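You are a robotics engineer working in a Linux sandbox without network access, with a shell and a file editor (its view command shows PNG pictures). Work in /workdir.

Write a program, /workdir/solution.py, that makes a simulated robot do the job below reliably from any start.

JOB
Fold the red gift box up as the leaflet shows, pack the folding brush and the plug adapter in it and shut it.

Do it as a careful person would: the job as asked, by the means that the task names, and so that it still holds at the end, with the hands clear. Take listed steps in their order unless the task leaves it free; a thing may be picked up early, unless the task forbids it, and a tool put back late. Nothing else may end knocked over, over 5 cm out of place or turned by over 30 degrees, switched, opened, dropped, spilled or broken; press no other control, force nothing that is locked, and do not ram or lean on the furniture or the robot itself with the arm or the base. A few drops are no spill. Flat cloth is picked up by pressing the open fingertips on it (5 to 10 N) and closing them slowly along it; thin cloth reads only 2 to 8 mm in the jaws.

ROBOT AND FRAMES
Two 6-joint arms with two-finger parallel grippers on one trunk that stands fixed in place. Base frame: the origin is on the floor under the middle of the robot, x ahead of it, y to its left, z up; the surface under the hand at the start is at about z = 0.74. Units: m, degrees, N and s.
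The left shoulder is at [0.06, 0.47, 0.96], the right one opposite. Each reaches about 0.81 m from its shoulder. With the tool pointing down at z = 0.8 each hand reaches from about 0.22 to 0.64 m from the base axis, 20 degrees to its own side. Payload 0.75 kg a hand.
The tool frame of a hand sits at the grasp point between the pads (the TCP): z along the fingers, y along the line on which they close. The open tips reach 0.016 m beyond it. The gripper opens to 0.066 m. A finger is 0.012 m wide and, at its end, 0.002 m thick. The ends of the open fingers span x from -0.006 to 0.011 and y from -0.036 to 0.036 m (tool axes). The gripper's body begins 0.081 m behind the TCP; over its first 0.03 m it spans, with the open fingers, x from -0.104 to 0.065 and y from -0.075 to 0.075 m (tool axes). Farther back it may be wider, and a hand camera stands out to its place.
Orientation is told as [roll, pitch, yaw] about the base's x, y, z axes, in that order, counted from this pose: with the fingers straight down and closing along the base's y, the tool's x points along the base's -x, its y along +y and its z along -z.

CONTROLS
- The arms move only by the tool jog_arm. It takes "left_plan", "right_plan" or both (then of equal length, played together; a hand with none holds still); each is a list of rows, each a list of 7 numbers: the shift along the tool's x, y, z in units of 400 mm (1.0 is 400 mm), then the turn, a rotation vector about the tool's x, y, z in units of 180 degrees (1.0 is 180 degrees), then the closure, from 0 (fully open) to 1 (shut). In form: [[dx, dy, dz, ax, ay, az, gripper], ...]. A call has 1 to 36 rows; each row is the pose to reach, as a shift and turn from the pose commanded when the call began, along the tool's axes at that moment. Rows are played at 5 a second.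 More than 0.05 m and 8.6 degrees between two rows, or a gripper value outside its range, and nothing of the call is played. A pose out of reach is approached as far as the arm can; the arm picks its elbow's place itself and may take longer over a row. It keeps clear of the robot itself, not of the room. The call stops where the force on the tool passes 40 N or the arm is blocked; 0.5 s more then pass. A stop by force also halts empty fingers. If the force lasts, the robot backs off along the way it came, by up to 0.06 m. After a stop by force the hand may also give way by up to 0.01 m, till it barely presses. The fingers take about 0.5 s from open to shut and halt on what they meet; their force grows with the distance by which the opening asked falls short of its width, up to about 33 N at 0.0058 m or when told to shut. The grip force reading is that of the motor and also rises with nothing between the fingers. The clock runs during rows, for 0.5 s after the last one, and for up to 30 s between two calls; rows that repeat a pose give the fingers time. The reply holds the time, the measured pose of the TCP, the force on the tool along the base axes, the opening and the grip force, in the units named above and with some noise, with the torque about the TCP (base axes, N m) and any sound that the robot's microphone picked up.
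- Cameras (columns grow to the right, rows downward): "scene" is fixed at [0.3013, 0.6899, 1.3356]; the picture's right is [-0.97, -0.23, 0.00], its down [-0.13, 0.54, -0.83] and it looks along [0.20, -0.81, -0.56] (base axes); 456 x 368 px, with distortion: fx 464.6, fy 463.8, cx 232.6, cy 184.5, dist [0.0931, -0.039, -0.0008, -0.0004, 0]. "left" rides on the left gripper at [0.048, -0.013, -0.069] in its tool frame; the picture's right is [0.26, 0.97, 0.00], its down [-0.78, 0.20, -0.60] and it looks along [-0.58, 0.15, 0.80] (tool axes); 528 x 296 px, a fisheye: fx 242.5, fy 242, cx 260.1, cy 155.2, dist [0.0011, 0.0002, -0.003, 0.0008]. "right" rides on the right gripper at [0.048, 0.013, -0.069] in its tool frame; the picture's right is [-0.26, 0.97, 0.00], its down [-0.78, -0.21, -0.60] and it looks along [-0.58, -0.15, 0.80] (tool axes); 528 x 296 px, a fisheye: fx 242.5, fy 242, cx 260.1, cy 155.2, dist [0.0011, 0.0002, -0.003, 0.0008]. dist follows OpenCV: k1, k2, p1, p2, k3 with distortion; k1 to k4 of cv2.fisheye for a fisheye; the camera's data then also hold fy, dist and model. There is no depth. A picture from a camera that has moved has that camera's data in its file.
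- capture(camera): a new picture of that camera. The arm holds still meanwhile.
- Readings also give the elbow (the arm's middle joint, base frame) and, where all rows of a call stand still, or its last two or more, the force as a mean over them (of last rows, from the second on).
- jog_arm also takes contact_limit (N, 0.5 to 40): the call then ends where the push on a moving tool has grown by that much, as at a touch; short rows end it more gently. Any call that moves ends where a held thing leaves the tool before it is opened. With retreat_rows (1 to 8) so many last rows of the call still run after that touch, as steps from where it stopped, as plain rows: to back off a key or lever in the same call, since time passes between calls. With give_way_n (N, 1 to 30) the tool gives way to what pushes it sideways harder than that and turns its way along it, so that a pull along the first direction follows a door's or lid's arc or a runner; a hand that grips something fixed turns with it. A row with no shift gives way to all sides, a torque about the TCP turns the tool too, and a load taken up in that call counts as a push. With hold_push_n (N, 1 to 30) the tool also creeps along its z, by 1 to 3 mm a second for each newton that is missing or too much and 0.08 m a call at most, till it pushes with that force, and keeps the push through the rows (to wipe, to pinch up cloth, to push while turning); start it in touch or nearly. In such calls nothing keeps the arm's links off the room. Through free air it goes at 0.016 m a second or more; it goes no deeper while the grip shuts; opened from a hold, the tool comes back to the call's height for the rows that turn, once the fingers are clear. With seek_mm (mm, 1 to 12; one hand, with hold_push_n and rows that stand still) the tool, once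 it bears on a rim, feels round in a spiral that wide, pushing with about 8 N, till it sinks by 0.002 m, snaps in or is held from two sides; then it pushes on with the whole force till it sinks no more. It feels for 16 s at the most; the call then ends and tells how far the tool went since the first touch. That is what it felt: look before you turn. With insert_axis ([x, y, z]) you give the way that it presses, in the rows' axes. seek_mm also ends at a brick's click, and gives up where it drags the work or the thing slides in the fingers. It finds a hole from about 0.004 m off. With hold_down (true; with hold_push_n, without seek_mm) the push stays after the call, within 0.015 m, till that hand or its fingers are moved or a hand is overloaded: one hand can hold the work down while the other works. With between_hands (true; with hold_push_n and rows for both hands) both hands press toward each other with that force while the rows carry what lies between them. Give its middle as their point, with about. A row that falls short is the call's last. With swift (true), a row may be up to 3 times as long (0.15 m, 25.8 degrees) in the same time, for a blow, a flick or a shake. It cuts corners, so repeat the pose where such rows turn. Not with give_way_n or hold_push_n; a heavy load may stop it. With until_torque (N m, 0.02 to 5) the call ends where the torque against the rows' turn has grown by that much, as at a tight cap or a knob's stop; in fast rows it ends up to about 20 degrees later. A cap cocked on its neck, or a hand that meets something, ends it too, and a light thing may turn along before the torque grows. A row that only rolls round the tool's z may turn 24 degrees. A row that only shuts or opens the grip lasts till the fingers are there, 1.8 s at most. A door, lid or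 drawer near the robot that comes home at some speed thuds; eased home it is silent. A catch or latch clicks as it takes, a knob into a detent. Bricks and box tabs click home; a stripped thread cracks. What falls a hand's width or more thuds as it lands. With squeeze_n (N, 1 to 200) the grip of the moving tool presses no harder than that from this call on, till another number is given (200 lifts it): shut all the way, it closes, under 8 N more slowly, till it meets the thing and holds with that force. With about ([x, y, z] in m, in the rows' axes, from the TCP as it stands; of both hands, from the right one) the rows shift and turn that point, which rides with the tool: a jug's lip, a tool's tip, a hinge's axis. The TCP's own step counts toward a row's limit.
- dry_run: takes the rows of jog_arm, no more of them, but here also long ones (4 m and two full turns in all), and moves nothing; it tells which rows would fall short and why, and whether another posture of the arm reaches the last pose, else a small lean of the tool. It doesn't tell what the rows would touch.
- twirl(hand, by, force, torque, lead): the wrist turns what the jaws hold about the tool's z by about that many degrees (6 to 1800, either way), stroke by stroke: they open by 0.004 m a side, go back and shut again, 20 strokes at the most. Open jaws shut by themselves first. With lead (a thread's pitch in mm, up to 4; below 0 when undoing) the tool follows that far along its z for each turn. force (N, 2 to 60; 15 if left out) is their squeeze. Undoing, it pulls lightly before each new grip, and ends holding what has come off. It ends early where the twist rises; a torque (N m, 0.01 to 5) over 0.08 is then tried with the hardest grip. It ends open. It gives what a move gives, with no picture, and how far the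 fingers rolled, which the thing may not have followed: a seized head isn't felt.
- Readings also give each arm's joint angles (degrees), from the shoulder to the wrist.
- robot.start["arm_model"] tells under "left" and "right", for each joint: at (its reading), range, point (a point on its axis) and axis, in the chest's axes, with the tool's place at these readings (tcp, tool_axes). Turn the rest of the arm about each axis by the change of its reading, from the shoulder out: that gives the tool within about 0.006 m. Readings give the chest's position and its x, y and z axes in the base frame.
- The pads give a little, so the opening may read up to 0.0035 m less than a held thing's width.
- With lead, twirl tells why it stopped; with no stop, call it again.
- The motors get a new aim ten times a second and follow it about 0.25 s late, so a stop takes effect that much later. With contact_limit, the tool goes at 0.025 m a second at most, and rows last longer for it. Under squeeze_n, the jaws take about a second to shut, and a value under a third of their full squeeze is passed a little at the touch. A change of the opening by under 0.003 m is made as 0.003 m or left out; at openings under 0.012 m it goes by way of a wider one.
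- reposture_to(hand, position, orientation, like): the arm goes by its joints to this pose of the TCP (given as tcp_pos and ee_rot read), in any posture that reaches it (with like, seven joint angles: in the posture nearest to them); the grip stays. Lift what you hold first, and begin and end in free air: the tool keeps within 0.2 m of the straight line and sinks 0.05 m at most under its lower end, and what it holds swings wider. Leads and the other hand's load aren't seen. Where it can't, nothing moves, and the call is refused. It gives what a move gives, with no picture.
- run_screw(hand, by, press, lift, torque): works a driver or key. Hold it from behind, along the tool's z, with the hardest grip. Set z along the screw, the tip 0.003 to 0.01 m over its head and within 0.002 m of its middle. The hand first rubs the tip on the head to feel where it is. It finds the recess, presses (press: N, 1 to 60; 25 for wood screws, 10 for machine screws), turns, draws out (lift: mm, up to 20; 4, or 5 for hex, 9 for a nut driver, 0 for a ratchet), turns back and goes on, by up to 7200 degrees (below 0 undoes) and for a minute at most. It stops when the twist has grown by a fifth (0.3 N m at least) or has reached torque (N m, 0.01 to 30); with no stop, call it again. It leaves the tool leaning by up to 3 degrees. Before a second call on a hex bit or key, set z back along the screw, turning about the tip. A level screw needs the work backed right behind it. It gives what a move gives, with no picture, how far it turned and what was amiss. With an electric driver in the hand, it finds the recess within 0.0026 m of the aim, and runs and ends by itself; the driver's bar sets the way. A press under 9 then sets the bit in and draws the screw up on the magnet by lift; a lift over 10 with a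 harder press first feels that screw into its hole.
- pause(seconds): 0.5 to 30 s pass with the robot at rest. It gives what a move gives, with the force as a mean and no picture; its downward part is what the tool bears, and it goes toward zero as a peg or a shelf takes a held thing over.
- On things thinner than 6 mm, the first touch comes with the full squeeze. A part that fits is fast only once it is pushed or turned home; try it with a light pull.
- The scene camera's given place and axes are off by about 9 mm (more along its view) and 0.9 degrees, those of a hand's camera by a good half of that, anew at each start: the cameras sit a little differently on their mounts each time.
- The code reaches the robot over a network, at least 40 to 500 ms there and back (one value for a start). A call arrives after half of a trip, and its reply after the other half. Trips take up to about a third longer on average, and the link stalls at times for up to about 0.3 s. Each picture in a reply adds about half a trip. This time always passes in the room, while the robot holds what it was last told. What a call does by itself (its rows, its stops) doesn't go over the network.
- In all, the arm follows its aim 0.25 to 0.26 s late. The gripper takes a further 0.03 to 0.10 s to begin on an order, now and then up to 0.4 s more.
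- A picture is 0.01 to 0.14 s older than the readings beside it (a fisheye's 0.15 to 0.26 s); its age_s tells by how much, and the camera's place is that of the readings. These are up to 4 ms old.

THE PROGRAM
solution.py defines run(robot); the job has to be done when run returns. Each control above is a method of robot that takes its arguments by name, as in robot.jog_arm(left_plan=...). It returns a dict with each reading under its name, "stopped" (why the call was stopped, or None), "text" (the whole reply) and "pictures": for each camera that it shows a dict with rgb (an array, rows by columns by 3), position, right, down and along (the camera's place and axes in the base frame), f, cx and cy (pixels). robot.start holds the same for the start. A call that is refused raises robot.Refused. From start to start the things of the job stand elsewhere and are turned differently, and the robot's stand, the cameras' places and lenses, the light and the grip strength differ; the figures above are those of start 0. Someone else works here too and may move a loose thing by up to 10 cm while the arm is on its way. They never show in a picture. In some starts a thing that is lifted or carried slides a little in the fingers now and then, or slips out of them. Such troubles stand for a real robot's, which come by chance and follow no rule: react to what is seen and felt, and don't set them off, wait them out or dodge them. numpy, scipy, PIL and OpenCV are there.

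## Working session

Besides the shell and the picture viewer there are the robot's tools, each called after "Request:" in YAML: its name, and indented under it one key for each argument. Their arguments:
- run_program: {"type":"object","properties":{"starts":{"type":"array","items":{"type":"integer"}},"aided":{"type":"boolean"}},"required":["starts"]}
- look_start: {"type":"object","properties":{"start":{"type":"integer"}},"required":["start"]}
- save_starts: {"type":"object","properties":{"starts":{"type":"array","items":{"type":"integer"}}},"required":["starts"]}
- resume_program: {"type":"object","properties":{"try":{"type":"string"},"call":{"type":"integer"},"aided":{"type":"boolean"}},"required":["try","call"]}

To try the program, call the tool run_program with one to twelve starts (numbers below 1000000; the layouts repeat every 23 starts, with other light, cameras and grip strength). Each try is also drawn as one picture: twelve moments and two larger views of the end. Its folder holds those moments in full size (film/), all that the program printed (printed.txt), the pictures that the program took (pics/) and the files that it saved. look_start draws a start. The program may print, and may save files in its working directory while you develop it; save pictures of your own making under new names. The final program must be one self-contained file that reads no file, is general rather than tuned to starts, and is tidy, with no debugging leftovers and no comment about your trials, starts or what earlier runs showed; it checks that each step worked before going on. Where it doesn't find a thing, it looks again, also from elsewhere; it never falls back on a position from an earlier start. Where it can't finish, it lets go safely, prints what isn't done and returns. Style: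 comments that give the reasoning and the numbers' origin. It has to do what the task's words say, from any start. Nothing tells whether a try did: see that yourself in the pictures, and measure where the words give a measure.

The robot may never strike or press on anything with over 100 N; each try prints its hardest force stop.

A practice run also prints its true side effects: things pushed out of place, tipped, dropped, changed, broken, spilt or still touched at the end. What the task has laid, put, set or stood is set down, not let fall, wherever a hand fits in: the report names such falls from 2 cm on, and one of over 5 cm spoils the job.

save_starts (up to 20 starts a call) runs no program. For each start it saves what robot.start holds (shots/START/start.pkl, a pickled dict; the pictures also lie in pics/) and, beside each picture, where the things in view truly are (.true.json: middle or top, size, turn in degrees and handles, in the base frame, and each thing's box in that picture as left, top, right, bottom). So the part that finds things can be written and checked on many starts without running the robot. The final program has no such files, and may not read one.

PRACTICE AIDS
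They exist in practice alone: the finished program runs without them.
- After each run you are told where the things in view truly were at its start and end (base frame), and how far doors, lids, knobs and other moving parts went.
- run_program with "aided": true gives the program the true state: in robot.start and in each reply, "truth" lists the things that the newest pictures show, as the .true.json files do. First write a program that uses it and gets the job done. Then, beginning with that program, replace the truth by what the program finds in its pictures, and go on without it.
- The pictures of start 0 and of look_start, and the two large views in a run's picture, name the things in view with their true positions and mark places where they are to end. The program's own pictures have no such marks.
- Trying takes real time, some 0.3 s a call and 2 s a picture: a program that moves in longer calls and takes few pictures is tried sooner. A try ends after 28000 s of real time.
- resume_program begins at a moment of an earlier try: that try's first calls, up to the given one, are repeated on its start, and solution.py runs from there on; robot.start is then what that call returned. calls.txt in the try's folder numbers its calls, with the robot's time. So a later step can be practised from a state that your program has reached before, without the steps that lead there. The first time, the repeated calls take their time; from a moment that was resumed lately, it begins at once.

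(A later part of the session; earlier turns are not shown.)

Request:
run_program:
  starts: [207000,210014,213028,216042,219056,222070,225084,228098,231112,234126,237140,240154]

```text
start 207000: the program ran to its end; ended at 1759 s after 827 calls; force stops 0; side effects: none; picture: runs/122_start207000/film.png
truly, at the start (base frame, m): red gift box middle [0.3, -0.108, 0.741], turned -17.0 degrees; folding brush middle [0.602, 0.066, 0.75], turned 158.0 degrees; red gift box inside top [0.3, -0.107, 0.743], turned -17.0 degrees; plug adapter middle [0.5, -0.222, 0.751], turned -4.0 degrees; lamp lens middle [0.437, 0.635, 0.753], turned -90.0 degrees; small roller middle [0.437, 0.759, 0.771], turned -90.0 degrees; red gift box right front ear middle [0.388, -0.231, 0.741], turned to -0.0 degrees (shut 90.0, open 0.0); medium roller middle [0.509, 0.634, 0.771], turned -90.0 degrees; heat dial middle [0.437, 0.696, 0.748], turned -50.0 degrees; small roller middle [0.509, 0.696, 0.771], turned -90.0 degrees; medium roller middle [0.509, 0.759, 0.771], turned -90.0 degrees; air baffle middle [0.47, 0.535, 0.752], turned -90.0 degrees; red gift box inner wall middle [0.254, -0.26, 0.741], turned to -0.0 degrees (shut 90.0, open 0.0); large roller middle [0.581, 0.634, 0.771], turned -90.0 degrees; large roller middle [0.581, 0.696, 0.771], turned -90.0 degrees; red gift box right side middle [0.415, -0.143, 0.741], turned to -0.0 degrees (shut 90.0, open 0.0)
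truly, at the end (base frame, m): red gift box left lid wing middle [0.372, -0.019, 0.776], turned to 88.2 degrees (shut 90.0, open 0.0); red gift box left side middle [0.375, -0.023, 0.77], turned to 89.5 degrees (shut 90.0, open 0.0); red gift box left back ear middle [0.317, 0.015, 0.77], turned to 89.5 degrees (shut 90.0, open 0.0); red gift box right lid wing middle [0.397, 0.155, 0.776], turned to 88.2 degrees (shut 90.0, open 0.0); red gift box lid middle [0.382, 0.069, 0.797], turned to 93.4 degrees (shut 90.0, open 0.0); red gift box back wall middle [0.322, 0.077, 0.77], turned to 87.8 degrees (shut 90.0, open 0.0); red gift box right side middle [0.402, 0.158, 0.77], turned to 89.6 degrees (shut 90.0, open 0.0); red gift box wall top middle [0.451, 0.058, 0.799], turned to 80.9 degrees (shut 90.0, open 0.0); short finger middle [0.465, 0.195, 0.76], turned -90.0 degrees; red gift box inner wall middle [0.448, 0.059, 0.771], turned to 98.3 degrees (shut 90.0, open 0.0); long finger middle [0.465, 0.245, 0.766], turned -90.0 degrees; red gift box front wall middle [0.455, 0.058, 0.77], turned to 89.6 degrees (shut 90.0, open 0.0); long finger middle [0.515, 0.195, 0.766], turned -90.0 degrees; short finger middle [0.515, 0.245, 0.76], turned -90.0 degrees; long finger middle [0.565, 0.195, 0.766], turned -90.0 degrees; short finger middle [0.565, 0.245, 0.76], turned -90.0 degrees
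truly, parts that move: red gift box right front ear turns from 90 (shut) to 0 (open) degrees: -0 at the start, -41.3 to 150.3 on the way, 89.6 at the end; red gift box inner wall turns from 90 (shut) to 0 (open) degrees: -0 at the start, -0 to 109.6 on the way, 98.3 at the end; red gift box right side turns from 90 (shut) to 0 (open) degrees: -0 at the start, -0 to 152.3 on the way, 89.6 at the end; red gift box left front ear turns from 90 (shut) to 0 (open) degrees: -0 at the start, -27.9 to 148.7 on the way, 89.6 at the end; red gift box wall top turns from 90 (shut) to 0 (open) degrees: -0 at the start, -0.2 to 98.3 on the way, 80.9 at the end; red gift box front wall turns from 90 (shut) to 0 (open) degrees: -0 at the start, -1.1 to 90.5 on the way, 89.6 at the end; red gift box left side turns from 90 (shut) to 0 (open) degrees: -0 at the start, -0 to 148.5 on the way, 89.5 at the end; red gift box left back ear turns from 90 (shut) to 0 (open) degrees: 0 at the start, -28.1 to 148.9 on the way, 89.5 at the end
The box is folded, packed and shut.

start 210014: the program ran to its end; ended at 1574 s after 884 calls; force stops 0; side effects: none; picture: runs/122_start210014/film.png
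truly, at the start (base frame, m): red gift box middle [0.361, -0.077, 0.741], turned -28.0 degrees; folding brush middle [0.572, -0.182, 0.75], turned -164.0 degrees; red gift box inside top [0.362, -0.075, 0.743], turned -28.0 degrees; plug adapter middle [0.655, 0.159, 0.751], turned -44.0 degrees; lamp lens middle [0.487, 0.735, 0.753], turned -90.0 degrees; red gift box right front ear middle [0.424, -0.214, 0.741], turned to -0.0 degrees (shut 90.0, open 0.0); heat dial middle [0.487, 0.796, 0.748], turned -50.0 degrees; air baffle middle [0.52, 0.635, 0.752], turned -90.0 degrees; medium roller middle [0.559, 0.734, 0.771], turned -90.0 degrees; small roller middle [0.487, 0.859, 0.771], turned -90.0 degrees; red gift box right side middle [0.467, -0.133, 0.741], turned to -0.0 degrees (shut 90.0, open 0.0); red gift box inner wall middle [0.287, -0.217, 0.741], turned to -0.0 degrees (shut 90.0, open 0.0); center button middle [0.5, 0.555, 0.749], turned -90.0 degrees; red gift box wall top middle [0.302, -0.189, 0.741], turned to -0.0 degrees (shut 90.0, open 0.0); red gift box front wall middle [0.316, -0.161, 0.741], turned to -0.0 degrees (shut 90.0, open 0.0); small roller middle [0.559, 0.796, 0.771], turned -90.0 degrees
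truly, at the end (base frame, m): red gift box right back ear middle [0.335, 0.145, 0.77], turned to 89.5 degrees (shut 90.0, open 0.0); red gift box left lid wing middle [0.371, -0.013, 0.778], turned to 88.1 degrees (shut 90.0, open 0.0); red gift box left side middle [0.375, -0.017, 0.77], turned to 89.4 degrees (shut 90.0, open 0.0); red gift box left back ear middle [0.316, 0.021, 0.77], turned to 89.5 degrees (shut 90.0, open 0.0); red gift box right lid wing middle [0.398, 0.161, 0.778], turned to 88.1 degrees (shut 90.0, open 0.0); red gift box lid middle [0.382, 0.075, 0.799], turned to 91.9 degrees (shut 90.0, open 0.0); red gift box back wall middle [0.322, 0.084, 0.77], turned to 87.7 degrees (shut 90.0, open 0.0); red gift box right side middle [0.403, 0.164, 0.77], turned to 89.5 degrees (shut 90.0, open 0.0); red gift box wall top middle [0.451, 0.064, 0.799], turned to 81.3 degrees (shut 90.0, open 0.0); red gift box inner wall middle [0.448, 0.064, 0.771], turned to 97.8 degrees (shut 90.0, open 0.0); red gift box front wall middle [0.455, 0.063, 0.77], turned to 89.6 degrees (shut 90.0, open 0.0); short finger middle [0.515, 0.295, 0.76], turned -90.0 degrees; long finger middle [0.515, 0.345, 0.766], turned -90.0 degrees; long finger middle [0.565, 0.295, 0.766], turned -90.0 degrees; short finger middle [0.565, 0.345, 0.76], turned -90.0 degrees; long finger middle [0.615, 0.295, 0.766], turned -90.0 degrees
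truly, parts that move: red gift box right front ear turns from 90 (shut) to 0 (open) degrees: -0 at the start, -34.5 to 150 on the way, 89.6 at the end; red gift box right side turns from 90 (shut) to 0 (open) degrees: -0 at the start, -0 to 150.4 on the way, 89.5 at the end; red gift box inner wall turns from 90 (shut) to 0 (open) degrees: -0 at the start, -0 to 110.4 on the way, 97.8 at the end; red gift box wall top turns from 90 (shut) to 0 (open) degrees: -0 at the start, -0.1 to 98.4 on the way, 81.3 at the end; red gift box front wall turns from 90 (shut) to 0 (open) degrees: -0 at the start, -2.9 to 90.5 on the way, 89.6 at the end; red gift box left front ear turns from 90 (shut) to 0 (open) degrees: -0 at the start, -29.6 to 150.3 on the way, 89.6 at the end; red gift box left side turns from 90 (shut) to 0 (open) degrees: -0 at the start, -0 to 149.1 on the way, 89.4 at the end; red gift box back wall turns from 90 (shut) to 0 (open) degrees: -0 at the start, -1.2 to 90.4 on the way, 87.7 at the end
The box is folded, packed and shut.

start 213028: the program ran to its end; ended at 1577 s after 773 calls; force stops 0; side effects: none; picture: runs/122_start213028/film.png
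truly, at the start (base frame, m): red gift box middle [0.346, -0.166, 0.741], turned -4.0 degrees; folding brush middle [0.568, -0.027, 0.75], turned -128.0 degrees; red gift box inside top [0.346, -0.165, 0.743], turned -4.0 degrees; plug adapter middle [0.557, -0.259, 0.751], turned 29.0 degrees; red gift box inner wall middle [0.336, -0.325, 0.741], turned to -0.0 degrees (shut 90.0, open 0.0); red gift box wall top middle [0.338, -0.293, 0.741], turned to -0.0 degrees (shut 90.0, open 0.0); red gift box front wall middle [0.34, -0.261, 0.741], turned to -0.0 degrees (shut 90.0, open 0.0); red gift box right front ear middle [0.46, -0.266, 0.741], turned to -0.0 degrees (shut 90.0, open 0.0); red gift box left front ear middle [0.22, -0.251, 0.741], turned to -0.0 degrees (shut 90.0, open 0.0); lamp lens middle [0.437, 0.635, 0.753], turned -90.0 degrees; medium roller middle [0.509, 0.634, 0.771], turned -90.0 degrees; red gift box right side middle [0.466, -0.174, 0.741], turned to -0.0 degrees (shut 90.0, open 0.0); small roller middle [0.509, 0.696, 0.771], turned -90.0 degrees; heat dial middle [0.437, 0.696, 0.748], turned -50.0 degrees; small roller middle [0.437, 0.759, 0.771], turned -90.0 degrees; red gift box left side middle [0.226, -0.159, 0.741], turned to -0.0 degrees (shut 90.0, open 0.0)
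truly, at the end (base frame, m): red gift box left lid wing middle [0.379, -0.01, 0.776], turned to 88.2 degrees (shut 90.0, open 0.0); red gift box left side middle [0.383, -0.015, 0.77], turned to 89.5 degrees (shut 90.0, open 0.0); red gift box left back ear middle [0.325, 0.023, 0.77], turned to 89.5 degrees (shut 90.0, open 0.0); red gift box right lid wing middle [0.404, 0.163, 0.776], turned to 88.2 degrees (shut 90.0, open 0.0); red gift box lid middle [0.389, 0.077, 0.797], turned to 93.5 degrees (shut 90.0, open 0.0); red gift box back wall middle [0.329, 0.085, 0.77], turned to 87.8 degrees (shut 90.0, open 0.0); red gift box right side middle [0.409, 0.167, 0.77], turned to 89.5 degrees (shut 90.0, open 0.0); red gift box wall top middle [0.459, 0.067, 0.799], turned to 81.3 degrees (shut 90.0, open 0.0); short finger middle [0.465, 0.195, 0.76], turned -90.0 degrees; long finger middle [0.465, 0.245, 0.766], turned -90.0 degrees; red gift box inner wall middle [0.455, 0.068, 0.771], turned to 97.9 degrees (shut 90.0, open 0.0); red gift box front wall middle [0.462, 0.067, 0.77], turned to 89.6 degrees (shut 90.0, open 0.0); long finger middle [0.515, 0.195, 0.766], turned -90.0 degrees; short finger middle [0.515, 0.245, 0.76], turned -90.0 degrees; long finger middle [0.565, 0.195, 0.766], turned -90.0 degrees; short finger middle [0.565, 0.245, 0.76], turned -90.0 degrees
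truly, parts that move: red gift box inner wall turns from 90 (shut) to 0 (open) degrees: -0 at the start, -0 to 109.6 on the way, 97.9 at the end; red gift box wall top turns from 90 (shut) to 0 (open) degrees: -0 at the start, -0.1 to 98.3 on the way, 81.3 at the end; red gift box front wall turns from 90 (shut) to 0 (open) degrees: -0 at the start, -0 to 90.5 on the way, 89.6 at the end; red gift box right front ear turns from 90 (shut) to 0 (open) degrees: -0 at the start, -30.6 to 150.6 on the way, 89.6 at the end; red gift box left front ear turns from 90 (shut) to 0 (open) degrees: -0 at the start, -30.1 to 149.4 on the way, 89.6 at the end; red gift box right side turns from 90 (shut) to 0 (open) degrees: -0 at the start, -0 to 149.4 on the way, 89.5 at the end; red gift box left side turns from 90 (shut) to 0 (open) degrees: -0 at the start, -0 to 149.1 on the way, 89.5 at the end; red gift box left back ear turns from 90 (shut) to 0 (open) degrees: 0 at the start, -30.5 to 149.6 on the way, 89.5 at the end
The box is folded, packed and shut.

start 216042: the program ran to its end; ended at 1516 s after 805 calls; force stops 0; side effects: none; picture: runs/122_start216042/film.png
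truly, at the start (base frame, m): red gift box middle [0.337, -0.035, 0.741], turned -11.0 degrees; folding brush middle [0.621, 0.116, 0.75], turned 104.0 degrees; red gift box inside top [0.337, -0.033, 0.743], turned -11.0 degrees; plug adapter middle [0.577, -0.158, 0.751], turned 73.0 degrees; red gift box lid middle [0.372, 0.147, 0.741], turned to -0.0 degrees (shut 90.0, open 0.0); red gift box lid flap middle [0.389, 0.23, 0.741], turned to -0.0 degrees (shut 90.0, open 0.0); red gift box right lid wing middle [0.479, 0.129, 0.741], turned to 0.0 degrees (shut 90.0, open 0.0); red gift box left lid wing middle [0.267, 0.17, 0.741], turned to 0.0 degrees (shut 90.0, open 0.0); short finger middle [0.515, 0.245, 0.76], turned -90.0 degrees; red gift box back wall middle [0.355, 0.058, 0.741], turned to -0.0 degrees (shut 90.0, open 0.0); red gift box inner wall middle [0.306, -0.191, 0.741], turned to -0.0 degrees (shut 90.0, open 0.0); red gift box wall top middle [0.312, -0.16, 0.741], turned to -0.0 degrees (shut 90.0, open 0.0); red gift box front wall middle [0.318, -0.129, 0.741], turned to -0.0 degrees (shut 90.0, open 0.0); red gift box right front ear middle [0.437, -0.149, 0.741], turned to -0.0 degrees (shut 90.0, open 0.0); long finger middle [0.515, 0.295, 0.766], turned -90.0 degrees; long finger middle [0.565, 0.245, 0.766], turned -90.0 degrees
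truly, at the end (base frame, m): red gift box left lid wing middle [0.382, -0.034, 0.775], turned to 88.2 degrees (shut 90.0, open 0.0); red gift box left side middle [0.385, -0.039, 0.77], turned to 89.8 degrees (shut 90.0, open 0.0); red gift box right lid wing middle [0.415, 0.138, 0.775], turned to 88.2 degrees (shut 90.0, open 0.0); red gift box left back ear middle [0.328, 0.002, 0.77], turned to 89.6 degrees (shut 90.0, open 0.0); red gift box lid middle [0.396, 0.052, 0.796], turned to 93.3 degrees (shut 90.0, open 0.0); red gift box back wall middle [0.336, 0.064, 0.77], turned to 89.0 degrees (shut 90.0, open 0.0); red gift box right side middle [0.42, 0.141, 0.77], turned to 89.6 degrees (shut 90.0, open 0.0); red gift box wall top middle [0.464, 0.039, 0.799], turned to 81.8 degrees (shut 90.0, open 0.0); red gift box lid flap middle [0.457, 0.041, 0.769], turned to 86.7 degrees (shut 90.0, open 0.0); red gift box inner wall middle [0.461, 0.04, 0.771], turned to 97.5 degrees (shut 90.0, open 0.0); red gift box front wall middle [0.468, 0.038, 0.77], turned to 89.6 degrees (shut 90.0, open 0.0); short finger middle [0.515, 0.245, 0.76], turned -90.0 degrees; long finger middle [0.515, 0.295, 0.766], turned -90.0 degrees; long finger middle [0.565, 0.245, 0.766], turned -90.0 degrees; short finger middle [0.565, 0.295, 0.76], turned -90.0 degrees; long finger middle [0.615, 0.245, 0.766], turned -90.0 degrees
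truly, parts that move: red gift box lid turns from 90 (shut) to 0 (open) degrees: -0 at the start, -1.3 to 93.3 on the way, 93.3 at the end; red gift box lid flap turns from 90 (shut) to 0 (open) degrees: -0 at the start, -5.3 to 138.3 on the way, 86.7 at the end; red gift box right lid wing turns from 90 (shut) to 0 (open) degrees: 0 at the start, 0 to 134.8 on the way, 88.2 at the end; red gift box left lid wing turns from 90 (shut) to 0 (open) degrees: 0 at the start, 0 to 132.3 on the way, 88.2 at the end; red gift box back wall turns from 90 (shut) to 0 (open) degrees: -0 at the start, -1.2 to 90.4 on the way, 89 at the end; red gift box inner wall turns from 90 (shut) to 0 (open) degrees: -0 at the start, -0 to 109.6 on the way, 97.5 at the end; red gift box wall top turns from 90 (shut) to 0 (open) degrees: -0 at the start, -0.1 to 98.5 on the way, 81.8 at the end; red gift box front wall turns from 90 (shut) to 0 (open) degrees: -0 at the start, -1.6 to 90.7 on the way, 89.6 at the end
The box is folded, packed and shut.

start 219056: the program ran to its end; ended at 1870 s after 857 calls; force stops 0; side effects: none; picture: runs/122_start219056/film.png
truly, at the start (base frame, m): red gift box middle [0.329, -0.018, 0.741], turned 37.0 degrees; folding brush middle [0.501, 0.196, 0.75], turned -130.0 degrees; red gift box inside top [0.328, -0.016, 0.743], turned 37.0 degrees; plug adapter middle [0.566, -0.065, 0.751], turned 23.0 degrees; red gift box inner wall middle [0.425, -0.144, 0.741], turned to -0.0 degrees (shut 90.0, open 0.0); red gift box wall top middle [0.406, -0.119, 0.741], turned to -0.0 degrees (shut 90.0, open 0.0); red gift box front wall middle [0.386, -0.094, 0.741], turned to -0.0 degrees (shut 90.0, open 0.0); red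 gift box left front ear middle [0.289, -0.164, 0.741], turned to -0.0 degrees (shut 90.0, open 0.0); red gift box left side middle [0.233, -0.09, 0.741], turned to 0.0 degrees (shut 90.0, open 0.0); red gift box right front ear middle [0.48, -0.019, 0.741], turned to -0.0 degrees (shut 90.0, open 0.0); red gift box right back ear middle [0.368, 0.129, 0.741], turned to 0.0 degrees (shut 90.0, open 0.0); red gift box right lid wing middle [0.301, 0.198, 0.741], turned to 0.0 degrees (shut 90.0, open 0.0); red gift box back wall middle [0.271, 0.058, 0.741], turned to -0.0 degrees (shut 90.0, open 0.0); red gift box lid middle [0.217, 0.13, 0.741], turned to -0.0 degrees (shut 90.0, open 0.0); red gift box right side middle [0.424, 0.055, 0.741], turned to -0.0 degrees (shut 90.0, open 0.0); red gift box lid flap middle [0.165, 0.198, 0.741], turned to -0.0 degrees (shut 90.0, open 0.0)
truly, at the end (base frame, m): red gift box right back ear middle [0.336, 0.142, 0.77], turned to 89.5 degrees (shut 90.0, open 0.0); red gift box left lid wing middle [0.369, -0.015, 0.777], turned to 88.1 degrees (shut 90.0, open 0.0); red gift box left side middle [0.372, -0.02, 0.77], turned to 89.4 degrees (shut 90.0, open 0.0); red gift box right lid wing middle [0.398, 0.158, 0.777], turned to 88.2 degrees (shut 90.0, open 0.0); red gift box lid middle [0.381, 0.072, 0.798], turned to 92.9 degrees (shut 90.0, open 0.0); red gift box left back ear middle [0.315, 0.019, 0.77], turned to 89.5 degrees (shut 90.0, open 0.0); red gift box back wall middle [0.321, 0.082, 0.77], turned to 87.8 degrees (shut 90.0, open 0.0); red gift box right side middle [0.403, 0.161, 0.77], turned to 89.5 degrees (shut 90.0, open 0.0); red gift box wall top middle [0.45, 0.06, 0.799], turned to 81.1 degrees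 (shut 90.0, open 0.0); red gift box lid flap middle [0.442, 0.061, 0.773], turned to 86.9 degrees (shut 90.0, open 0.0); red gift box inner wall middle [0.447, 0.06, 0.771], turned to 98.1 degrees (shut 90.0, open 0.0); red gift box front wall middle [0.454, 0.059, 0.77], turned to 89.6 degrees (shut 90.0, open 0.0); short finger middle [0.515, 0.295, 0.76], turned -90.0 degrees; long finger middle [0.515, 0.345, 0.766], turned -90.0 degrees; long finger middle [0.565, 0.295, 0.766], turned -90.0 degrees; short finger middle [0.565, 0.345, 0.76], turned -90.0 degrees
truly, parts that move: red gift box inner wall turns from 90 (shut) to 0 (open) degrees: -0 at the start, -0 to 109.5 on the way, 98.1 at the end; red gift box wall top turns from 90 (shut) to 0 (open) degrees: -0 at the start, -0.2 to 98.3 on the way, 81.1 at the end; red gift box front wall turns from 90 (shut) to 0 (open) degrees: -0 at the start, -0.5 to 90.5 on the way, 89.6 at the end; red gift box left front ear turns from 90 (shut) to 0 (open) degrees: -0 at the start, -30.7 to 149.8 on the way, 89.6 at the end; red gift box left side turns from 90 (shut) to 0 (open) degrees: 0 at the start, 0 to 149.3 on the way, 89.4 at the end; red gift box right front ear turns from 90 (shut) to 0 (open) degrees: -0 at the start, -39.8 to 149.2 on the way, 89.6 at the end; red gift box right back ear turns from 90 (shut) to 0 (open) degrees: 0 at the start, -40.1 to 148.7 on the way, 89.5 at the end; red gift box right lid wing turns from 90 (shut) to 0 (open) degrees: 0 at the start, 0 to 125.9 on the way, 88.2 at the end
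The box is folded, packed and shut.

start 222070: the program ran to its end; ended at 1864 s after 866 calls; force stops 0; side effects: none; picture: runs/122_start222070/film.png
truly, at the start (base frame, m): red gift box middle [0.402, 0.045, 0.741], turned 35.0 degrees; folding brush middle [0.682, 0.152, 0.75], turned -130.0 degrees; red gift box inside top [0.401, 0.046, 0.743], turned 35.0 degrees; plug adapter middle [0.596, -0.167, 0.751], turned -72.0 degrees; red gift box left front ear middle [0.357, -0.1, 0.741], turned to -0.0 degrees (shut 90.0, open 0.0); small roller middle [0.487, 0.809, 0.771], turned -90.0 degrees; lamp lens middle [0.487, 0.685, 0.753], turned -90.0 degrees; heat dial middle [0.487, 0.747, 0.748], turned -50.0 degrees; red gift box inner wall middle [0.493, -0.084, 0.741], turned to -0.0 degrees (shut 90.0, open 0.0); red gift box wall top middle [0.475, -0.059, 0.741], turned to -0.0 degrees (shut 90.0, open 0.0); red gift box front wall middle [0.457, -0.033, 0.741], turned to -0.0 degrees (shut 90.0, open 0.0); red gift box left side middle [0.304, -0.025, 0.741], turned to -0.0 degrees (shut 90.0, open 0.0); pin tub middle [0.477, 0.893, 0.757], turned -90.0 degrees; small roller middle [0.559, 0.747, 0.771], turned -90.0 degrees; medium roller middle [0.559, 0.685, 0.771], turned -90.0 degrees; medium roller middle [0.559, 0.809, 0.771], turned -90.0 degrees
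truly, at the end (base frame, m): red gift box right back ear middle [0.333, 0.143, 0.77], turned to 89.5 degrees (shut 90.0, open 0.0); red gift box left lid wing middle [0.364, -0.015, 0.776], turned to 88.2 degrees (shut 90.0, open 0.0); red gift box left side middle [0.368, -0.019, 0.77], turned to 89.5 degrees (shut 90.0, open 0.0); red gift box right lid wing middle [0.395, 0.158, 0.776], turned to 88.2 degrees (shut 90.0, open 0.0); red gift box left back ear middle [0.311, 0.021, 0.77], turned to 89.5 degrees (shut 90.0, open 0.0); red gift box lid middle [0.377, 0.072, 0.797], turned to 93.1 degrees (shut 90.0, open 0.0); red gift box back wall middle [0.317, 0.083, 0.77], turned to 87.8 degrees (shut 90.0, open 0.0); red gift box right side middle [0.4, 0.161, 0.77], turned to 89.7 degrees (shut 90.0, open 0.0); red gift box wall top middle [0.447, 0.06, 0.799], turned to 81.1 degrees (shut 90.0, open 0.0); red gift box inner wall middle [0.443, 0.06, 0.771], turned to 98.1 degrees (shut 90.0, open 0.0); red gift box front wall middle [0.45, 0.059, 0.77], turned to 89.6 degrees (shut 90.0, open 0.0); short finger middle [0.515, 0.245, 0.76], turned -90.0 degrees; long finger middle [0.515, 0.295, 0.766], turned -90.0 degrees; long finger middle [0.565, 0.245, 0.766], turned -90.0 degrees; short finger middle [0.565, 0.295, 0.76], turned -90.0 degrees; long finger middle [0.615, 0.245, 0.766], turned -90.0 degrees
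truly, parts that move: red gift box left front ear turns from 90 (shut) to 0 (open) degrees: -0 at the start, -34.1 to 149.5 on the way, 89.6 at the end; red gift box inner wall turns from 90 (shut) to 0 (open) degrees: -0 at the start, -0 to 109.6 on the way, 98.1 at the end; red gift box wall top turns from 90 (shut) to 0 (open) degrees: -0 at the start, -0.2 to 98.4 on the way, 81.1 at the end; red gift box front wall turns from 90 (shut) to 0 (open) degrees: -0 at the start, -0.5 to 90.5 on the way, 89.6 at the end; red gift box left side turns from 90 (shut) to 0 (open) degrees: -0 at the start, -0 to 150.3 on the way, 89.5 at the end; red gift box left back ear turns from 90 (shut) to 0 (open) degrees: 0 at the start, -34.4 to 149.8 on the way, 89.5 at the end; red gift box back wall turns from 90 (shut) to 0 (open) degrees: -0 at the start, -1.1 to 90.4 on the way, 87.8 at the end; red gift box left lid wing turns from 90 (shut) to 0 (open) degrees: 0 at the start, 0 to 123 on the way, 88.2 at the end
Starting the step over: the panel did not stand up between the fingers.
Starting the step over: the folding brush is not where it was.
The box is folded, packed and shut.

start 225084: the program ran to its end; ended at 1653 s after 840 calls; force stops 0; side effects: none; picture: runs/122_start225084/film.png
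truly, at the start (base frame, m): red gift box middle [0.349, -0.023, 0.741], turned -34.0 degrees; folding brush middle [0.651, 0.102, 0.75], turned 150.0 degrees; red gift box inside top [0.35, -0.021, 0.743], turned -34.0 degrees; plug adapter middle [0.617, -0.127, 0.751], turned -10.0 degrees; red gift box left back ear middle [0.302, 0.122, 0.741], turned to 0.0 degrees (shut 90.0, open 0.0); red gift box wall top middle [0.277, -0.128, 0.741], turned to -0.0 degrees (shut 90.0, open 0.0); red gift box inner wall middle [0.26, -0.154, 0.741], turned to -0.0 degrees (shut 90.0, open 0.0); red gift box front wall middle [0.295, -0.101, 0.741], turned to -0.0 degrees (shut 90.0, open 0.0); red gift box back wall middle [0.403, 0.056, 0.741], turned to -0.0 degrees (shut 90.0, open 0.0); red gift box right front ear middle [0.396, -0.167, 0.741], turned to -0.0 degrees (shut 90.0, open 0.0); red gift box left side middle [0.25, 0.045, 0.741], turned to -0.0 degrees (shut 90.0, open 0.0); red gift box left lid wing middle [0.366, 0.194, 0.741], turned to 0.0 degrees (shut 90.0, open 0.0); red gift box lid middle [0.453, 0.131, 0.741], turned to -0.0 degrees (shut 90.0, open 0.0); red gift box right side middle [0.448, -0.09, 0.741], turned to -0.0 degrees (shut 90.0, open 0.0); red gift box left front ear middle [0.198, -0.031, 0.741], turned to -0.0 degrees (shut 90.0, open 0.0); red gift box right back ear middle [0.5, -0.014, 0.741], turned to 0.0 degrees (shut 90.0, open 0.0)
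truly, at the end (base frame, m): red gift box right back ear middle [0.328, 0.118, 0.77], turned to 89.5 degrees (shut 90.0, open 0.0); red gift box left lid wing middle [0.364, -0.039, 0.777], turned to 88.2 degrees (shut 90.0, open 0.0); red gift box right lid wing middle [0.39, 0.135, 0.777], turned to 88.2 degrees (shut 90.0, open 0.0); red gift box left side middle [0.368, -0.043, 0.77], turned to 89.6 degrees (shut 90.0, open 0.0); red gift box left back ear middle [0.31, -0.005, 0.77], turned to 89.5 degrees (shut 90.0, open 0.0); red gift box lid middle [0.374, 0.048, 0.798], turned to 93.0 degrees (shut 90.0, open 0.0); red gift box right side middle [0.395, 0.138, 0.77], turned to 89.6 degrees (shut 90.0, open 0.0); red gift box back wall middle [0.315, 0.057, 0.77], turned to 87.8 degrees (shut 90.0, open 0.0); red gift box wall top middle [0.444, 0.038, 0.799], turned to 81.2 degrees (shut 90.0, open 0.0); red gift box inner wall middle [0.441, 0.039, 0.771], turned to 98.0 degrees (shut 90.0, open 0.0); red gift box front wall middle [0.448, 0.038, 0.77], turned to 89.6 degrees (shut 90.0, open 0.0); short finger middle [0.515, 0.295, 0.76], turned -90.0 degrees; long finger middle [0.515, 0.345, 0.766], turned -90.0 degrees; long finger middle [0.565, 0.295, 0.766], turned -90.0 degrees; short finger middle [0.565, 0.345, 0.76], turned -90.0 degrees; long finger middle [0.615, 0.295, 0.766], turned -90.0 degrees
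truly, parts that move: red gift box left back ear turns from 90 (shut) to 0 (open) degrees: 0 at the start, -40 to 149.4 on the way, 89.5 at the end; red gift box wall top turns from 90 (shut) to 0 (open) degrees: -0 at the start, -0.1 to 98.4 on the way, 81.2 at the end; red gift box inner wall turns from 90 (shut) to 0 (open) degrees: -0 at the start, -0 to 108.9 on the way, 98 at the end; red gift box front wall turns from 90 (shut) to 0 (open) degrees: -0 at the start, -0.1 to 90.5 on the way, 89.6 at the end; red gift box back wall turns from 90 (shut) to 0 (open) degrees: -0 at the start, -2.9 to 90.4 on the way, 87.8 at the end; red gift box right front ear turns from 90 (shut) to 0 (open) degrees: -0 at the start, -34.5 to 149.4 on the way, 89.6 at the end; red gift box left side turns from 90 (shut) to 0 (open) degrees: -0 at the start, -0 to 151.9 on the way, 89.6 at the end; red gift box left lid wing turns from 90 (shut) to 0 (open) degrees: 0 at the start, 0 to 123.1 on the way, 88.2 at the end
The box is folded, packed and shut.

start 228098: the program ran to its end; ended at 1723 s after 853 calls; force stops 0; side effects: none; picture: runs/122_start228098/film.png
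truly, at the start (base frame, m): red gift box middle [0.305, -0.032, 0.741], turned -29.0 degrees; folding brush middle [0.476, -0.124, 0.75], turned 62.0 degrees; red gift box inside top [0.306, -0.031, 0.743], turned -29.0 degrees; plug adapter middle [0.576, -0.07, 0.751], turned 127.0 degrees; red gift box back wall middle [0.351, 0.051, 0.741], turned to -0.0 degrees (shut 90.0, open 0.0); red gift box lid middle [0.395, 0.13, 0.742], turned to 0.0 degrees (shut 90.0, open 0.0); red gift box left back ear middle [0.245, 0.107, 0.742], turned to 0.0 degrees (shut 90.0, open 0.0); red gift box left lid wing middle [0.301, 0.185, 0.742], turned to 0.0 degrees (shut 90.0, open 0.0); red gift box right front ear middle [0.366, -0.171, 0.741], turned to -0.0 degrees (shut 90.0, open 0.0); red gift box right back ear middle [0.455, -0.009, 0.742], turned to 0.0 degrees (shut 90.0, open 0.0); red gift box right lid wing middle [0.491, 0.081, 0.742], turned to 0.0 degrees (shut 90.0, open 0.0); red gift box left side middle [0.2, 0.026, 0.741], turned to -0.0 degrees (shut 90.0, open 0.0); red gift box lid flap middle [0.436, 0.205, 0.741], turned to -0.0 degrees (shut 90.0, open 0.0); red gift box right side middle [0.41, -0.09, 0.741], turned to -0.0 degrees (shut 90.0, open 0.0); short finger middle [0.465, 0.245, 0.76], turned -90.0 degrees; red gift box wall top middle [0.244, -0.143, 0.741], turned to 0.0 degrees (shut 90.0, open 0.0)
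truly, at the end (base frame, m): red gift box right back ear middle [0.346, 0.126, 0.77], turned to 89.5 degrees (shut 90.0, open 0.0); red gift box left lid wing middle [0.376, -0.032, 0.776], turned to 88.2 degrees (shut 90.0, open 0.0); red gift box left side middle [0.38, -0.037, 0.77], turned to 89.5 degrees (shut 90.0, open 0.0); red gift box right lid wing middle [0.409, 0.14, 0.776], turned to 88.2 degrees (shut 90.0, open 0.0); red gift box left back ear middle [0.323, 0.004, 0.77], turned to 89.5 degrees (shut 90.0, open 0.0); red gift box lid middle [0.39, 0.055, 0.797], turned to 93.3 degrees (shut 90.0, open 0.0); red gift box back wall middle [0.33, 0.066, 0.77], turned to 87.8 degrees (shut 90.0, open 0.0); red gift box right side middle [0.414, 0.144, 0.77], turned to 89.5 degrees (shut 90.0, open 0.0); red gift box wall top middle [0.459, 0.042, 0.799], turned to 82.8 degrees (shut 90.0, open 0.0); short finger middle [0.465, 0.245, 0.76], turned -90.0 degrees; red gift box inner wall middle [0.456, 0.042, 0.771], turned to 96.4 degrees (shut 90.0, open 0.0); red gift box front wall middle [0.463, 0.041, 0.77], turned to 89.5 degrees (shut 90.0, open 0.0); long finger middle [0.465, 0.295, 0.766], turned -90.0 degrees; long finger middle [0.515, 0.245, 0.766], turned -90.0 degrees; short finger middle [0.515, 0.295, 0.76], turned -90.0 degrees; long finger middle [0.565, 0.245, 0.766], turned -90.0 degrees
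truly, parts that move: red gift box back wall turns from 90 (shut) to 0 (open) degrees: -0 at the start, -1.9 to 90.4 on the way, 87.8 at the end; red gift box lid turns from 90 (shut) to 0 (open) degrees: 0 at the start, -2.1 to 93.3 on the way, 93.3 at the end; red gift box left back ear turns from 90 (shut) to 0 (open) degrees: 0 at the start, -33.7 to 148.9 on the way, 89.5 at the end; red gift box left lid wing turns from 90 (shut) to 0 (open) degrees: 0 at the start, 0 to 143.1 on the way, 88.2 at the end; red gift box right front ear turns from 90 (shut) to 0 (open) degrees: -0 at the start, -33.1 to 151.3 on the way, 89.6 at the end; red gift box right back ear turns from 90 (shut) to 0 (open) degrees: 0 at the start, -33.4 to 149.1 on the way, 89.5 at the end; red gift box right lid wing turns from 90 (shut) to 0 (open) degrees: 0 at the start, 0 to 126.2 on the way, 88.2 at the end; red gift box left side turns from 90 (shut) to 0 (open) degrees: -0 at the start, -0 to 150 on the way, 89.5 at the end
The box is folded, packed and shut.

start 231112: the program ran to its end; ended at 1476 s after 814 calls; force stops 0; side effects: none; picture: runs/122_start231112/film.png
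truly, at the start (base frame, m): red gift box middle [0.355, -0.144, 0.741], turned 2.0 degrees; folding brush middle [0.575, -0.019, 0.75], turned 47.0 degrees; red gift box inside top [0.355, -0.142, 0.743], turned 2.0 degrees; plug adapter middle [0.59, -0.214, 0.751], turned -128.0 degrees; red gift box inner wall middle [0.362, -0.302, 0.741], turned to -0.0 degrees (shut 90.0, open 0.0); red gift box wall top middle [0.361, -0.271, 0.741], turned to -0.0 degrees (shut 90.0, open 0.0); red gift box front wall middle [0.359, -0.239, 0.741], turned to -0.0 degrees (shut 90.0, open 0.0); red gift box right front ear middle [0.479, -0.232, 0.741], turned to -0.0 degrees (shut 90.0, open 0.0); lamp lens middle [0.437, 0.635, 0.753], turned -90.0 degrees; medium roller middle [0.509, 0.634, 0.771], turned -90.0 degrees; red gift box left front ear middle [0.239, -0.241, 0.741], turned to -0.0 degrees (shut 90.0, open 0.0); small roller middle [0.437, 0.759, 0.771], turned -90.0 degrees; small roller middle [0.509, 0.696, 0.771], turned -90.0 degrees; heat dial middle [0.437, 0.696, 0.748], turned -50.0 degrees; medium roller middle [0.509, 0.759, 0.771], turned -90.0 degrees; air baffle middle [0.47, 0.535, 0.752], turned -90.0 degrees
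truly, at the end (base frame, m): red gift box right back ear middle [0.341, 0.125, 0.77], turned to 89.5 degrees (shut 90.0, open 0.0); red gift box left lid wing middle [0.377, -0.032, 0.777], turned to 88.2 degrees (shut 90.0, open 0.0); red gift box right lid wing middle [0.403, 0.141, 0.777], turned to 88.1 degrees (shut 90.0, open 0.0); red gift box left side middle [0.38, -0.037, 0.77], turned to 89.8 degrees (shut 90.0, open 0.0); red gift box left back ear middle [0.322, 0.002, 0.77], turned to 89.5 degrees (shut 90.0, open 0.0); red gift box lid middle [0.387, 0.055, 0.798], turned to 92.5 degrees (shut 90.0, open 0.0); red gift box back wall middle [0.327, 0.064, 0.77], turned to 87.8 degrees (shut 90.0, open 0.0); red gift box right side middle [0.408, 0.145, 0.77], turned to 89.3 degrees (shut 90.0, open 0.0); red gift box wall top middle [0.457, 0.044, 0.799], turned to 80.1 degrees (shut 90.0, open 0.0); short finger middle [0.465, 0.195, 0.76], turned -90.0 degrees; long finger middle [0.465, 0.245, 0.766], turned -90.0 degrees; red gift box inner wall middle [0.453, 0.045, 0.772], turned to 99.0 degrees (shut 90.0, open 0.0); red gift box front wall middle [0.46, 0.044, 0.77], turned to 89.6 degrees (shut 90.0, open 0.0); long finger middle [0.515, 0.195, 0.766], turned -90.0 degrees; short finger middle [0.515, 0.245, 0.76], turned -90.0 degrees; long finger middle [0.565, 0.195, 0.766], turned -90.0 degrees
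truly, parts that move: red gift box inner wall turns from 90 (shut) to 0 (open) degrees: -0 at the start, -0 to 109.6 on the way, 99 at the end; red gift box wall top turns from 90 (shut) to 0 (open) degrees: -0 at the start, -0 to 98.5 on the way, 80.1 at the end; red gift box front wall turns from 90 (shut) to 0 (open) degrees: -0 at the start, -0 to 90.5 on the way, 89.6 at the end; red gift box right front ear turns from 90 (shut) to 0 (open) degrees: -0 at the start, -18.9 to 150.6 on the way, 89.6 at the end; red gift box left front ear turns from 90 (shut) to 0 (open) degrees: -0 at the start, -29.6 to 149.2 on the way, 89.6 at the end; red gift box left side turns from 90 (shut) to 0 (open) degrees: -0 at the start, -0 to 149 on the way, 89.8 at the end; red gift box left back ear turns from 90 (shut) to 0 (open) degrees: 0 at the start, -30 to 149.9 on the way, 89.5 at the end; red gift box back wall turns from 90 (shut) to 0 (open) degrees: -0 at the start, -1.7 to 90.4 on the way, 87.8 at the end
The box is folded, packed and shut.

start 234126: the program ran to its end; ended at 1590 s after 861 calls; force stops 0; side effects: none; picture: runs/122_start234126/film.png
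truly, at the start (base frame, m): red gift box middle [0.32, -0.137, 0.741], turned -17.0 degrees; folding brush middle [0.612, 0.048, 0.75], turned 28.0 degrees; red gift box inside top [0.321, -0.135, 0.743], turned -17.0 degrees; plug adapter middle [0.554, -0.162, 0.751], turned 149.0 degrees; red gift box right front ear middle [0.408, -0.261, 0.741], turned to -0.0 degrees (shut 90.0, open 0.0); red gift box inner wall middle [0.274, -0.289, 0.741], turned to -0.0 degrees (shut 90.0, open 0.0); red gift box wall top middle [0.283, -0.259, 0.741], turned to -0.0 degrees (shut 90.0, open 0.0); red gift box front wall middle [0.292, -0.228, 0.741], turned to -0.0 degrees (shut 90.0, open 0.0); red gift box right side middle [0.435, -0.172, 0.741], turned to -0.0 degrees (shut 90.0, open 0.0); lamp lens middle [0.437, 0.685, 0.753], turned -90.0 degrees; medium roller middle [0.509, 0.684, 0.771], turned -90.0 degrees; heat dial middle [0.437, 0.746, 0.748], turned -50.0 degrees; small roller middle [0.509, 0.746, 0.771], turned -90.0 degrees; air baffle middle [0.47, 0.585, 0.752], turned -90.0 degrees; small roller middle [0.437, 0.809, 0.771], turned -90.0 degrees; center button middle [0.45, 0.505, 0.749], turned -90.0 degrees
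truly, at the end (base frame, m): red gift box left lid wing middle [0.37, -0.018, 0.776], turned to 88.2 degrees (shut 90.0, open 0.0); red gift box left side middle [0.374, -0.022, 0.77], turned to 89.5 degrees (shut 90.0, open 0.0); red gift box left back ear middle [0.317, 0.018, 0.77], turned to 89.5 degrees (shut 90.0, open 0.0); red gift box right lid wing middle [0.403, 0.155, 0.776], turned to 88.2 degrees (shut 90.0, open 0.0); red gift box lid middle [0.384, 0.069, 0.797], turned to 93.4 degrees (shut 90.0, open 0.0); red gift box back wall middle [0.325, 0.08, 0.77], turned to 87.8 degrees (shut 90.0, open 0.0); red gift box right side middle [0.408, 0.158, 0.77], turned to 89.5 degrees (shut 90.0, open 0.0); red gift box wall top middle [0.453, 0.056, 0.799], turned to 80.8 degrees (shut 90.0, open 0.0); red gift box inner wall middle [0.45, 0.057, 0.771], turned to 98.4 degrees (shut 90.0, open 0.0); short finger middle [0.465, 0.245, 0.76], turned -90.0 degrees; red gift box front wall middle [0.457, 0.055, 0.77], turned to 89.6 degrees (shut 90.0, open 0.0); long finger middle [0.465, 0.295, 0.766], turned -90.0 degrees; long finger middle [0.515, 0.245, 0.766], turned -90.0 degrees; short finger middle [0.515, 0.295, 0.76], turned -90.0 degrees; long finger middle [0.565, 0.245, 0.766], turned -90.0 degrees; short finger middle [0.565, 0.295, 0.76], turned -90.0 degrees
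truly, parts that move: red gift box right front ear turns from 90 (shut) to 0 (open) degrees: -0 at the start, -19.5 to 150.1 on the way, 89.6 at the end; red gift box inner wall turns from 90 (shut) to 0 (open) degrees: -0 at the start, -0 to 108.9 on the way, 98.4 at the end; red gift box wall top turns from 90 (shut) to 0 (open) degrees: -0 at the start, -0 to 98.5 on the way, 80.8 at the end; red gift box front wall turns from 90 (shut) to 0 (open) degrees: -0 at the start, -0 to 90.5 on the way, 89.6 at the end; red gift box right side turns from 90 (shut) to 0 (open) degrees: -0 at the start, -0 to 145.2 on the way, 89.5 at the end; red gift box left lid wing turns from 90 (shut) to 0 (open) degrees: 0 at the start, 0 to 125 on the way, 88.2 at the end; red gift box lid flap turns from 90 (shut) to 0 (open) degrees: -0 at the start, -5.6 to 134.1 on the way, 86.4 at the end; red gift box lid turns from 90 (shut) to 0 (open) degrees: -0 at the start, -2.9 to 93.4 on the way, 93.4 at the end
The box is folded, packed and shut.

start 237140: the program ran to its end; ended at 1459 s after 816 calls; force stops 0; side effects: none; picture: runs/122_start237140/film.png
truly, at the start (base frame, m): red gift box middle [0.38, -0.289, 0.741], turned -18.0 degrees; folding brush middle [0.582, 0.061, 0.75], turned 111.0 degrees; red gift box inside top [0.38, -0.287, 0.743], turned -18.0 degrees; plug adapter middle [0.607, -0.234, 0.751], turned -154.0 degrees; lamp lens middle [0.437, 0.585, 0.753], turned -90.0 degrees; medium roller middle [0.509, 0.584, 0.771], turned -90.0 degrees; heat dial middle [0.437, 0.646, 0.748], turned -50.0 degrees; small roller middle [0.509, 0.646, 0.771], turned -90.0 degrees; small roller middle [0.437, 0.709, 0.771], turned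 -90.0 degrees; air baffle middle [0.47, 0.485, 0.752], turned -90.0 degrees; medium roller middle [0.509, 0.709, 0.771], turned -90.0 degrees; large roller middle [0.581, 0.584, 0.771], turned -90.0 degrees; large roller middle [0.581, 0.646, 0.771], turned -90.0 degrees; center button middle [0.45, 0.405, 0.749], turned -90.0 degrees; pin tub middle [0.427, 0.792, 0.757], turned -90.0 degrees; small roller middle [0.581, 0.709, 0.771], turned -90.0 degrees
truly, at the end (base frame, m): red gift box right back ear middle [0.314, 0.071, 0.77], turned to 89.5 degrees (shut 90.0, open 0.0); red gift box right lid wing middle [0.373, 0.098, 0.777], turned to 88.2 degrees (shut 90.0, open 0.0); red gift box right side middle [0.376, 0.102, 0.77], turned to 89.7 degrees (shut 90.0, open 0.0); red gift box left back ear middle [0.317, -0.054, 0.77], turned to 89.5 degrees (shut 90.0, open 0.0); red gift box left lid wing middle [0.377, -0.078, 0.777], turned to 88.2 degrees (shut 90.0, open 0.0); red gift box lid middle [0.372, 0.01, 0.798], turned to 92.3 degrees (shut 90.0, open 0.0); red gift box left side middle [0.381, -0.082, 0.77], turned to 89.7 degrees (shut 90.0, open 0.0); red gift box back wall middle [0.311, 0.009, 0.77], turned to 88.3 degrees (shut 90.0, open 0.0); red gift box wall top middle [0.442, 0.012, 0.799], turned to 81.3 degrees (shut 90.0, open 0.0); short finger middle [0.465, 0.145, 0.76], turned -90.0 degrees; red gift box inner wall middle [0.438, 0.011, 0.771], turned to 97.9 degrees (shut 90.0, open 0.0); long finger middle [0.465, 0.195, 0.766], turned -90.0 degrees; red gift box front wall middle [0.445, 0.012, 0.77], turned to 89.6 degrees (shut 90.0, open 0.0); long finger middle [0.515, 0.145, 0.766], turned -90.0 degrees; short finger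 middle [0.515, 0.195, 0.76], turned -90.0 degrees; long finger middle [0.565, 0.145, 0.766], turned -90.0 degrees
truly, parts that move: red gift box left front ear turns from 90 (shut) to 0 (open) degrees: -0 at the start, -43.5 to 150.2 on the way, 89.6 at the end; red gift box left side turns from 90 (shut) to 0 (open) degrees: -0 at the start, -0 to 152.6 on the way, 89.7 at the end; red gift box front wall turns from 90 (shut) to 0 (open) degrees: -0 at the start, -0.1 to 90.5 on the way, 89.6 at the end; red gift box wall top turns from 90 (shut) to 0 (open) degrees: -0 at the start, -0.1 to 98.4 on the way, 81.3 at the end; red gift box left lid wing turns from 90 (shut) to 0 (open) degrees: 0 at the start, 0 to 124.4 on the way, 88.2 at the end; red gift box left back ear turns from 90 (shut) to 0 (open) degrees: 0 at the start, -43.8 to 149.4 on the way, 89.5 at the end; red gift box lid turns from 90 (shut) to 0 (open) degrees: -0 at the start, -2.5 to 92.3 on the way, 92.3 at the end; red gift box back wall turns from 90 (shut) to 0 (open) degrees: -0 at the start, -1.9 to 90.4 on the way, 88.3 at the end
The box is folded, packed and shut.

start 240154: the program ran to its end; ended at 1388 s after 792 calls; force stops 0; side effects: none; picture: runs/122_start240154/film.png
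truly, at the start (base frame, m): red gift box middle [0.302, -0.042, 0.741], turned -10.0 degrees; folding brush middle [0.585, 0.053, 0.75], turned -45.0 degrees; red gift box inside top [0.302, -0.041, 0.743], turned -10.0 degrees; plug adapter middle [0.584, -0.211, 0.751], turned 41.0 degrees; lamp lens middle [0.437, 0.685, 0.753], turned -90.0 degrees; heat dial middle [0.437, 0.746, 0.748], turned -50.0 degrees; medium roller middle [0.509, 0.684, 0.771], turned -90.0 degrees; small roller middle [0.437, 0.809, 0.771], turned -90.0 degrees; small roller middle [0.509, 0.746, 0.771], turned -90.0 degrees; air baffle middle [0.47, 0.585, 0.752], turned -90.0 degrees; red gift box right front ear middle [0.405, -0.154, 0.741], turned to -0.0 degrees (shut 90.0, open 0.0); medium roller middle [0.509, 0.809, 0.771], turned -90.0 degrees; red gift box inner wall middle [0.276, -0.199, 0.741], turned to -0.0 degrees (shut 90.0, open 0.0); center button middle [0.45, 0.505, 0.749], turned -90.0 degrees; large roller middle [0.581, 0.684, 0.771], turned -90.0 degrees; red gift box wall top middle [0.281, -0.168, 0.741], turned to -0.0 degrees (shut 90.0, open 0.0)
truly, at the end (base frame, m): red gift box right back ear middle [0.306, 0.069, 0.77], turned to 89.5 degrees (shut 90.0, open 0.0); red gift box right lid wing middle [0.365, 0.095, 0.776], turned to 88.2 degrees (shut 90.0, open 0.0); red gift box right side middle [0.369, 0.099, 0.77], turned to 89.4 degrees (shut 90.0, open 0.0); red gift box left back ear middle [0.307, -0.056, 0.77], turned to 89.5 degrees (shut 90.0, open 0.0); red gift box left lid wing middle [0.367, -0.08, 0.776], turned to 88.2 degrees (shut 90.0, open 0.0); red gift box lid middle [0.363, 0.007, 0.797], turned to 92.5 degrees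 (shut 90.0, open 0.0); red gift box left side middle [0.371, -0.084, 0.77], turned to 89.7 degrees (shut 90.0, open 0.0); red gift box back wall middle [0.302, 0.007, 0.77], turned to 88.7 degrees (shut 90.0, open 0.0); red gift box wall top middle [0.433, 0.008, 0.799], turned to 82.5 degrees (shut 90.0, open 0.0); red gift box inner wall middle [0.429, 0.008, 0.771], turned to 96.8 degrees (shut 90.0, open 0.0); red gift box front wall middle [0.436, 0.008, 0.77], turned to 89.6 degrees (shut 90.0, open 0.0); short finger middle [0.465, 0.245, 0.76], turned -90.0 degrees; long finger middle [0.465, 0.295, 0.766], turned -90.0 degrees; long finger middle [0.515, 0.245, 0.766], turned -90.0 degrees; short finger middle [0.515, 0.295, 0.76], turned -90.0 degrees; long finger middle [0.565, 0.245, 0.766], turned -90.0 degrees
truly, parts that move: red gift box right front ear turns from 90 (shut) to 0 (open) degrees: -0 at the start, -18.6 to 150.3 on the way, 89.6 at the end; red gift box inner wall turns from 90 (shut) to 0 (open) degrees: -0 at the start, -0 to 108.3 on the way, 96.8 at the end; red gift box wall top turns from 90 (shut) to 0 (open) degrees: -0 at the start, -0 to 98.3 on the way, 82.5 at the end; red gift box front wall turns from 90 (shut) to 0 (open) degrees: -0 at the start, -0.9 to 90.8 on the way, 89.6 at the end; red gift box left front ear turns from 90 (shut) to 0 (open) degrees: -0 at the start, -31.1 to 149.3 on the way, 89.6 at the end; red gift box left side turns from 90 (shut) to 0 (open) degrees: -0 at the start, -0 to 149.4 on the way, 89.7 at the end; red gift box left lid wing turns from 90 (shut) to 0 (open) degrees: 0 at the start, 0 to 122.9 on the way, 88.2 at the end; red gift box left back ear turns from 90 (shut) to 0 (open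) degrees: 0 at the start, -31.4 to 149 on the way, 89.5 at the end
The box is folded, packed and shut.
```

```bash
cd /workdir && cmp solution.py full.py && cmp solution.py final_v3.py && echo same && python mont.py 122 && wc -l solution.py
```

```text
same
2514 solution.py
```

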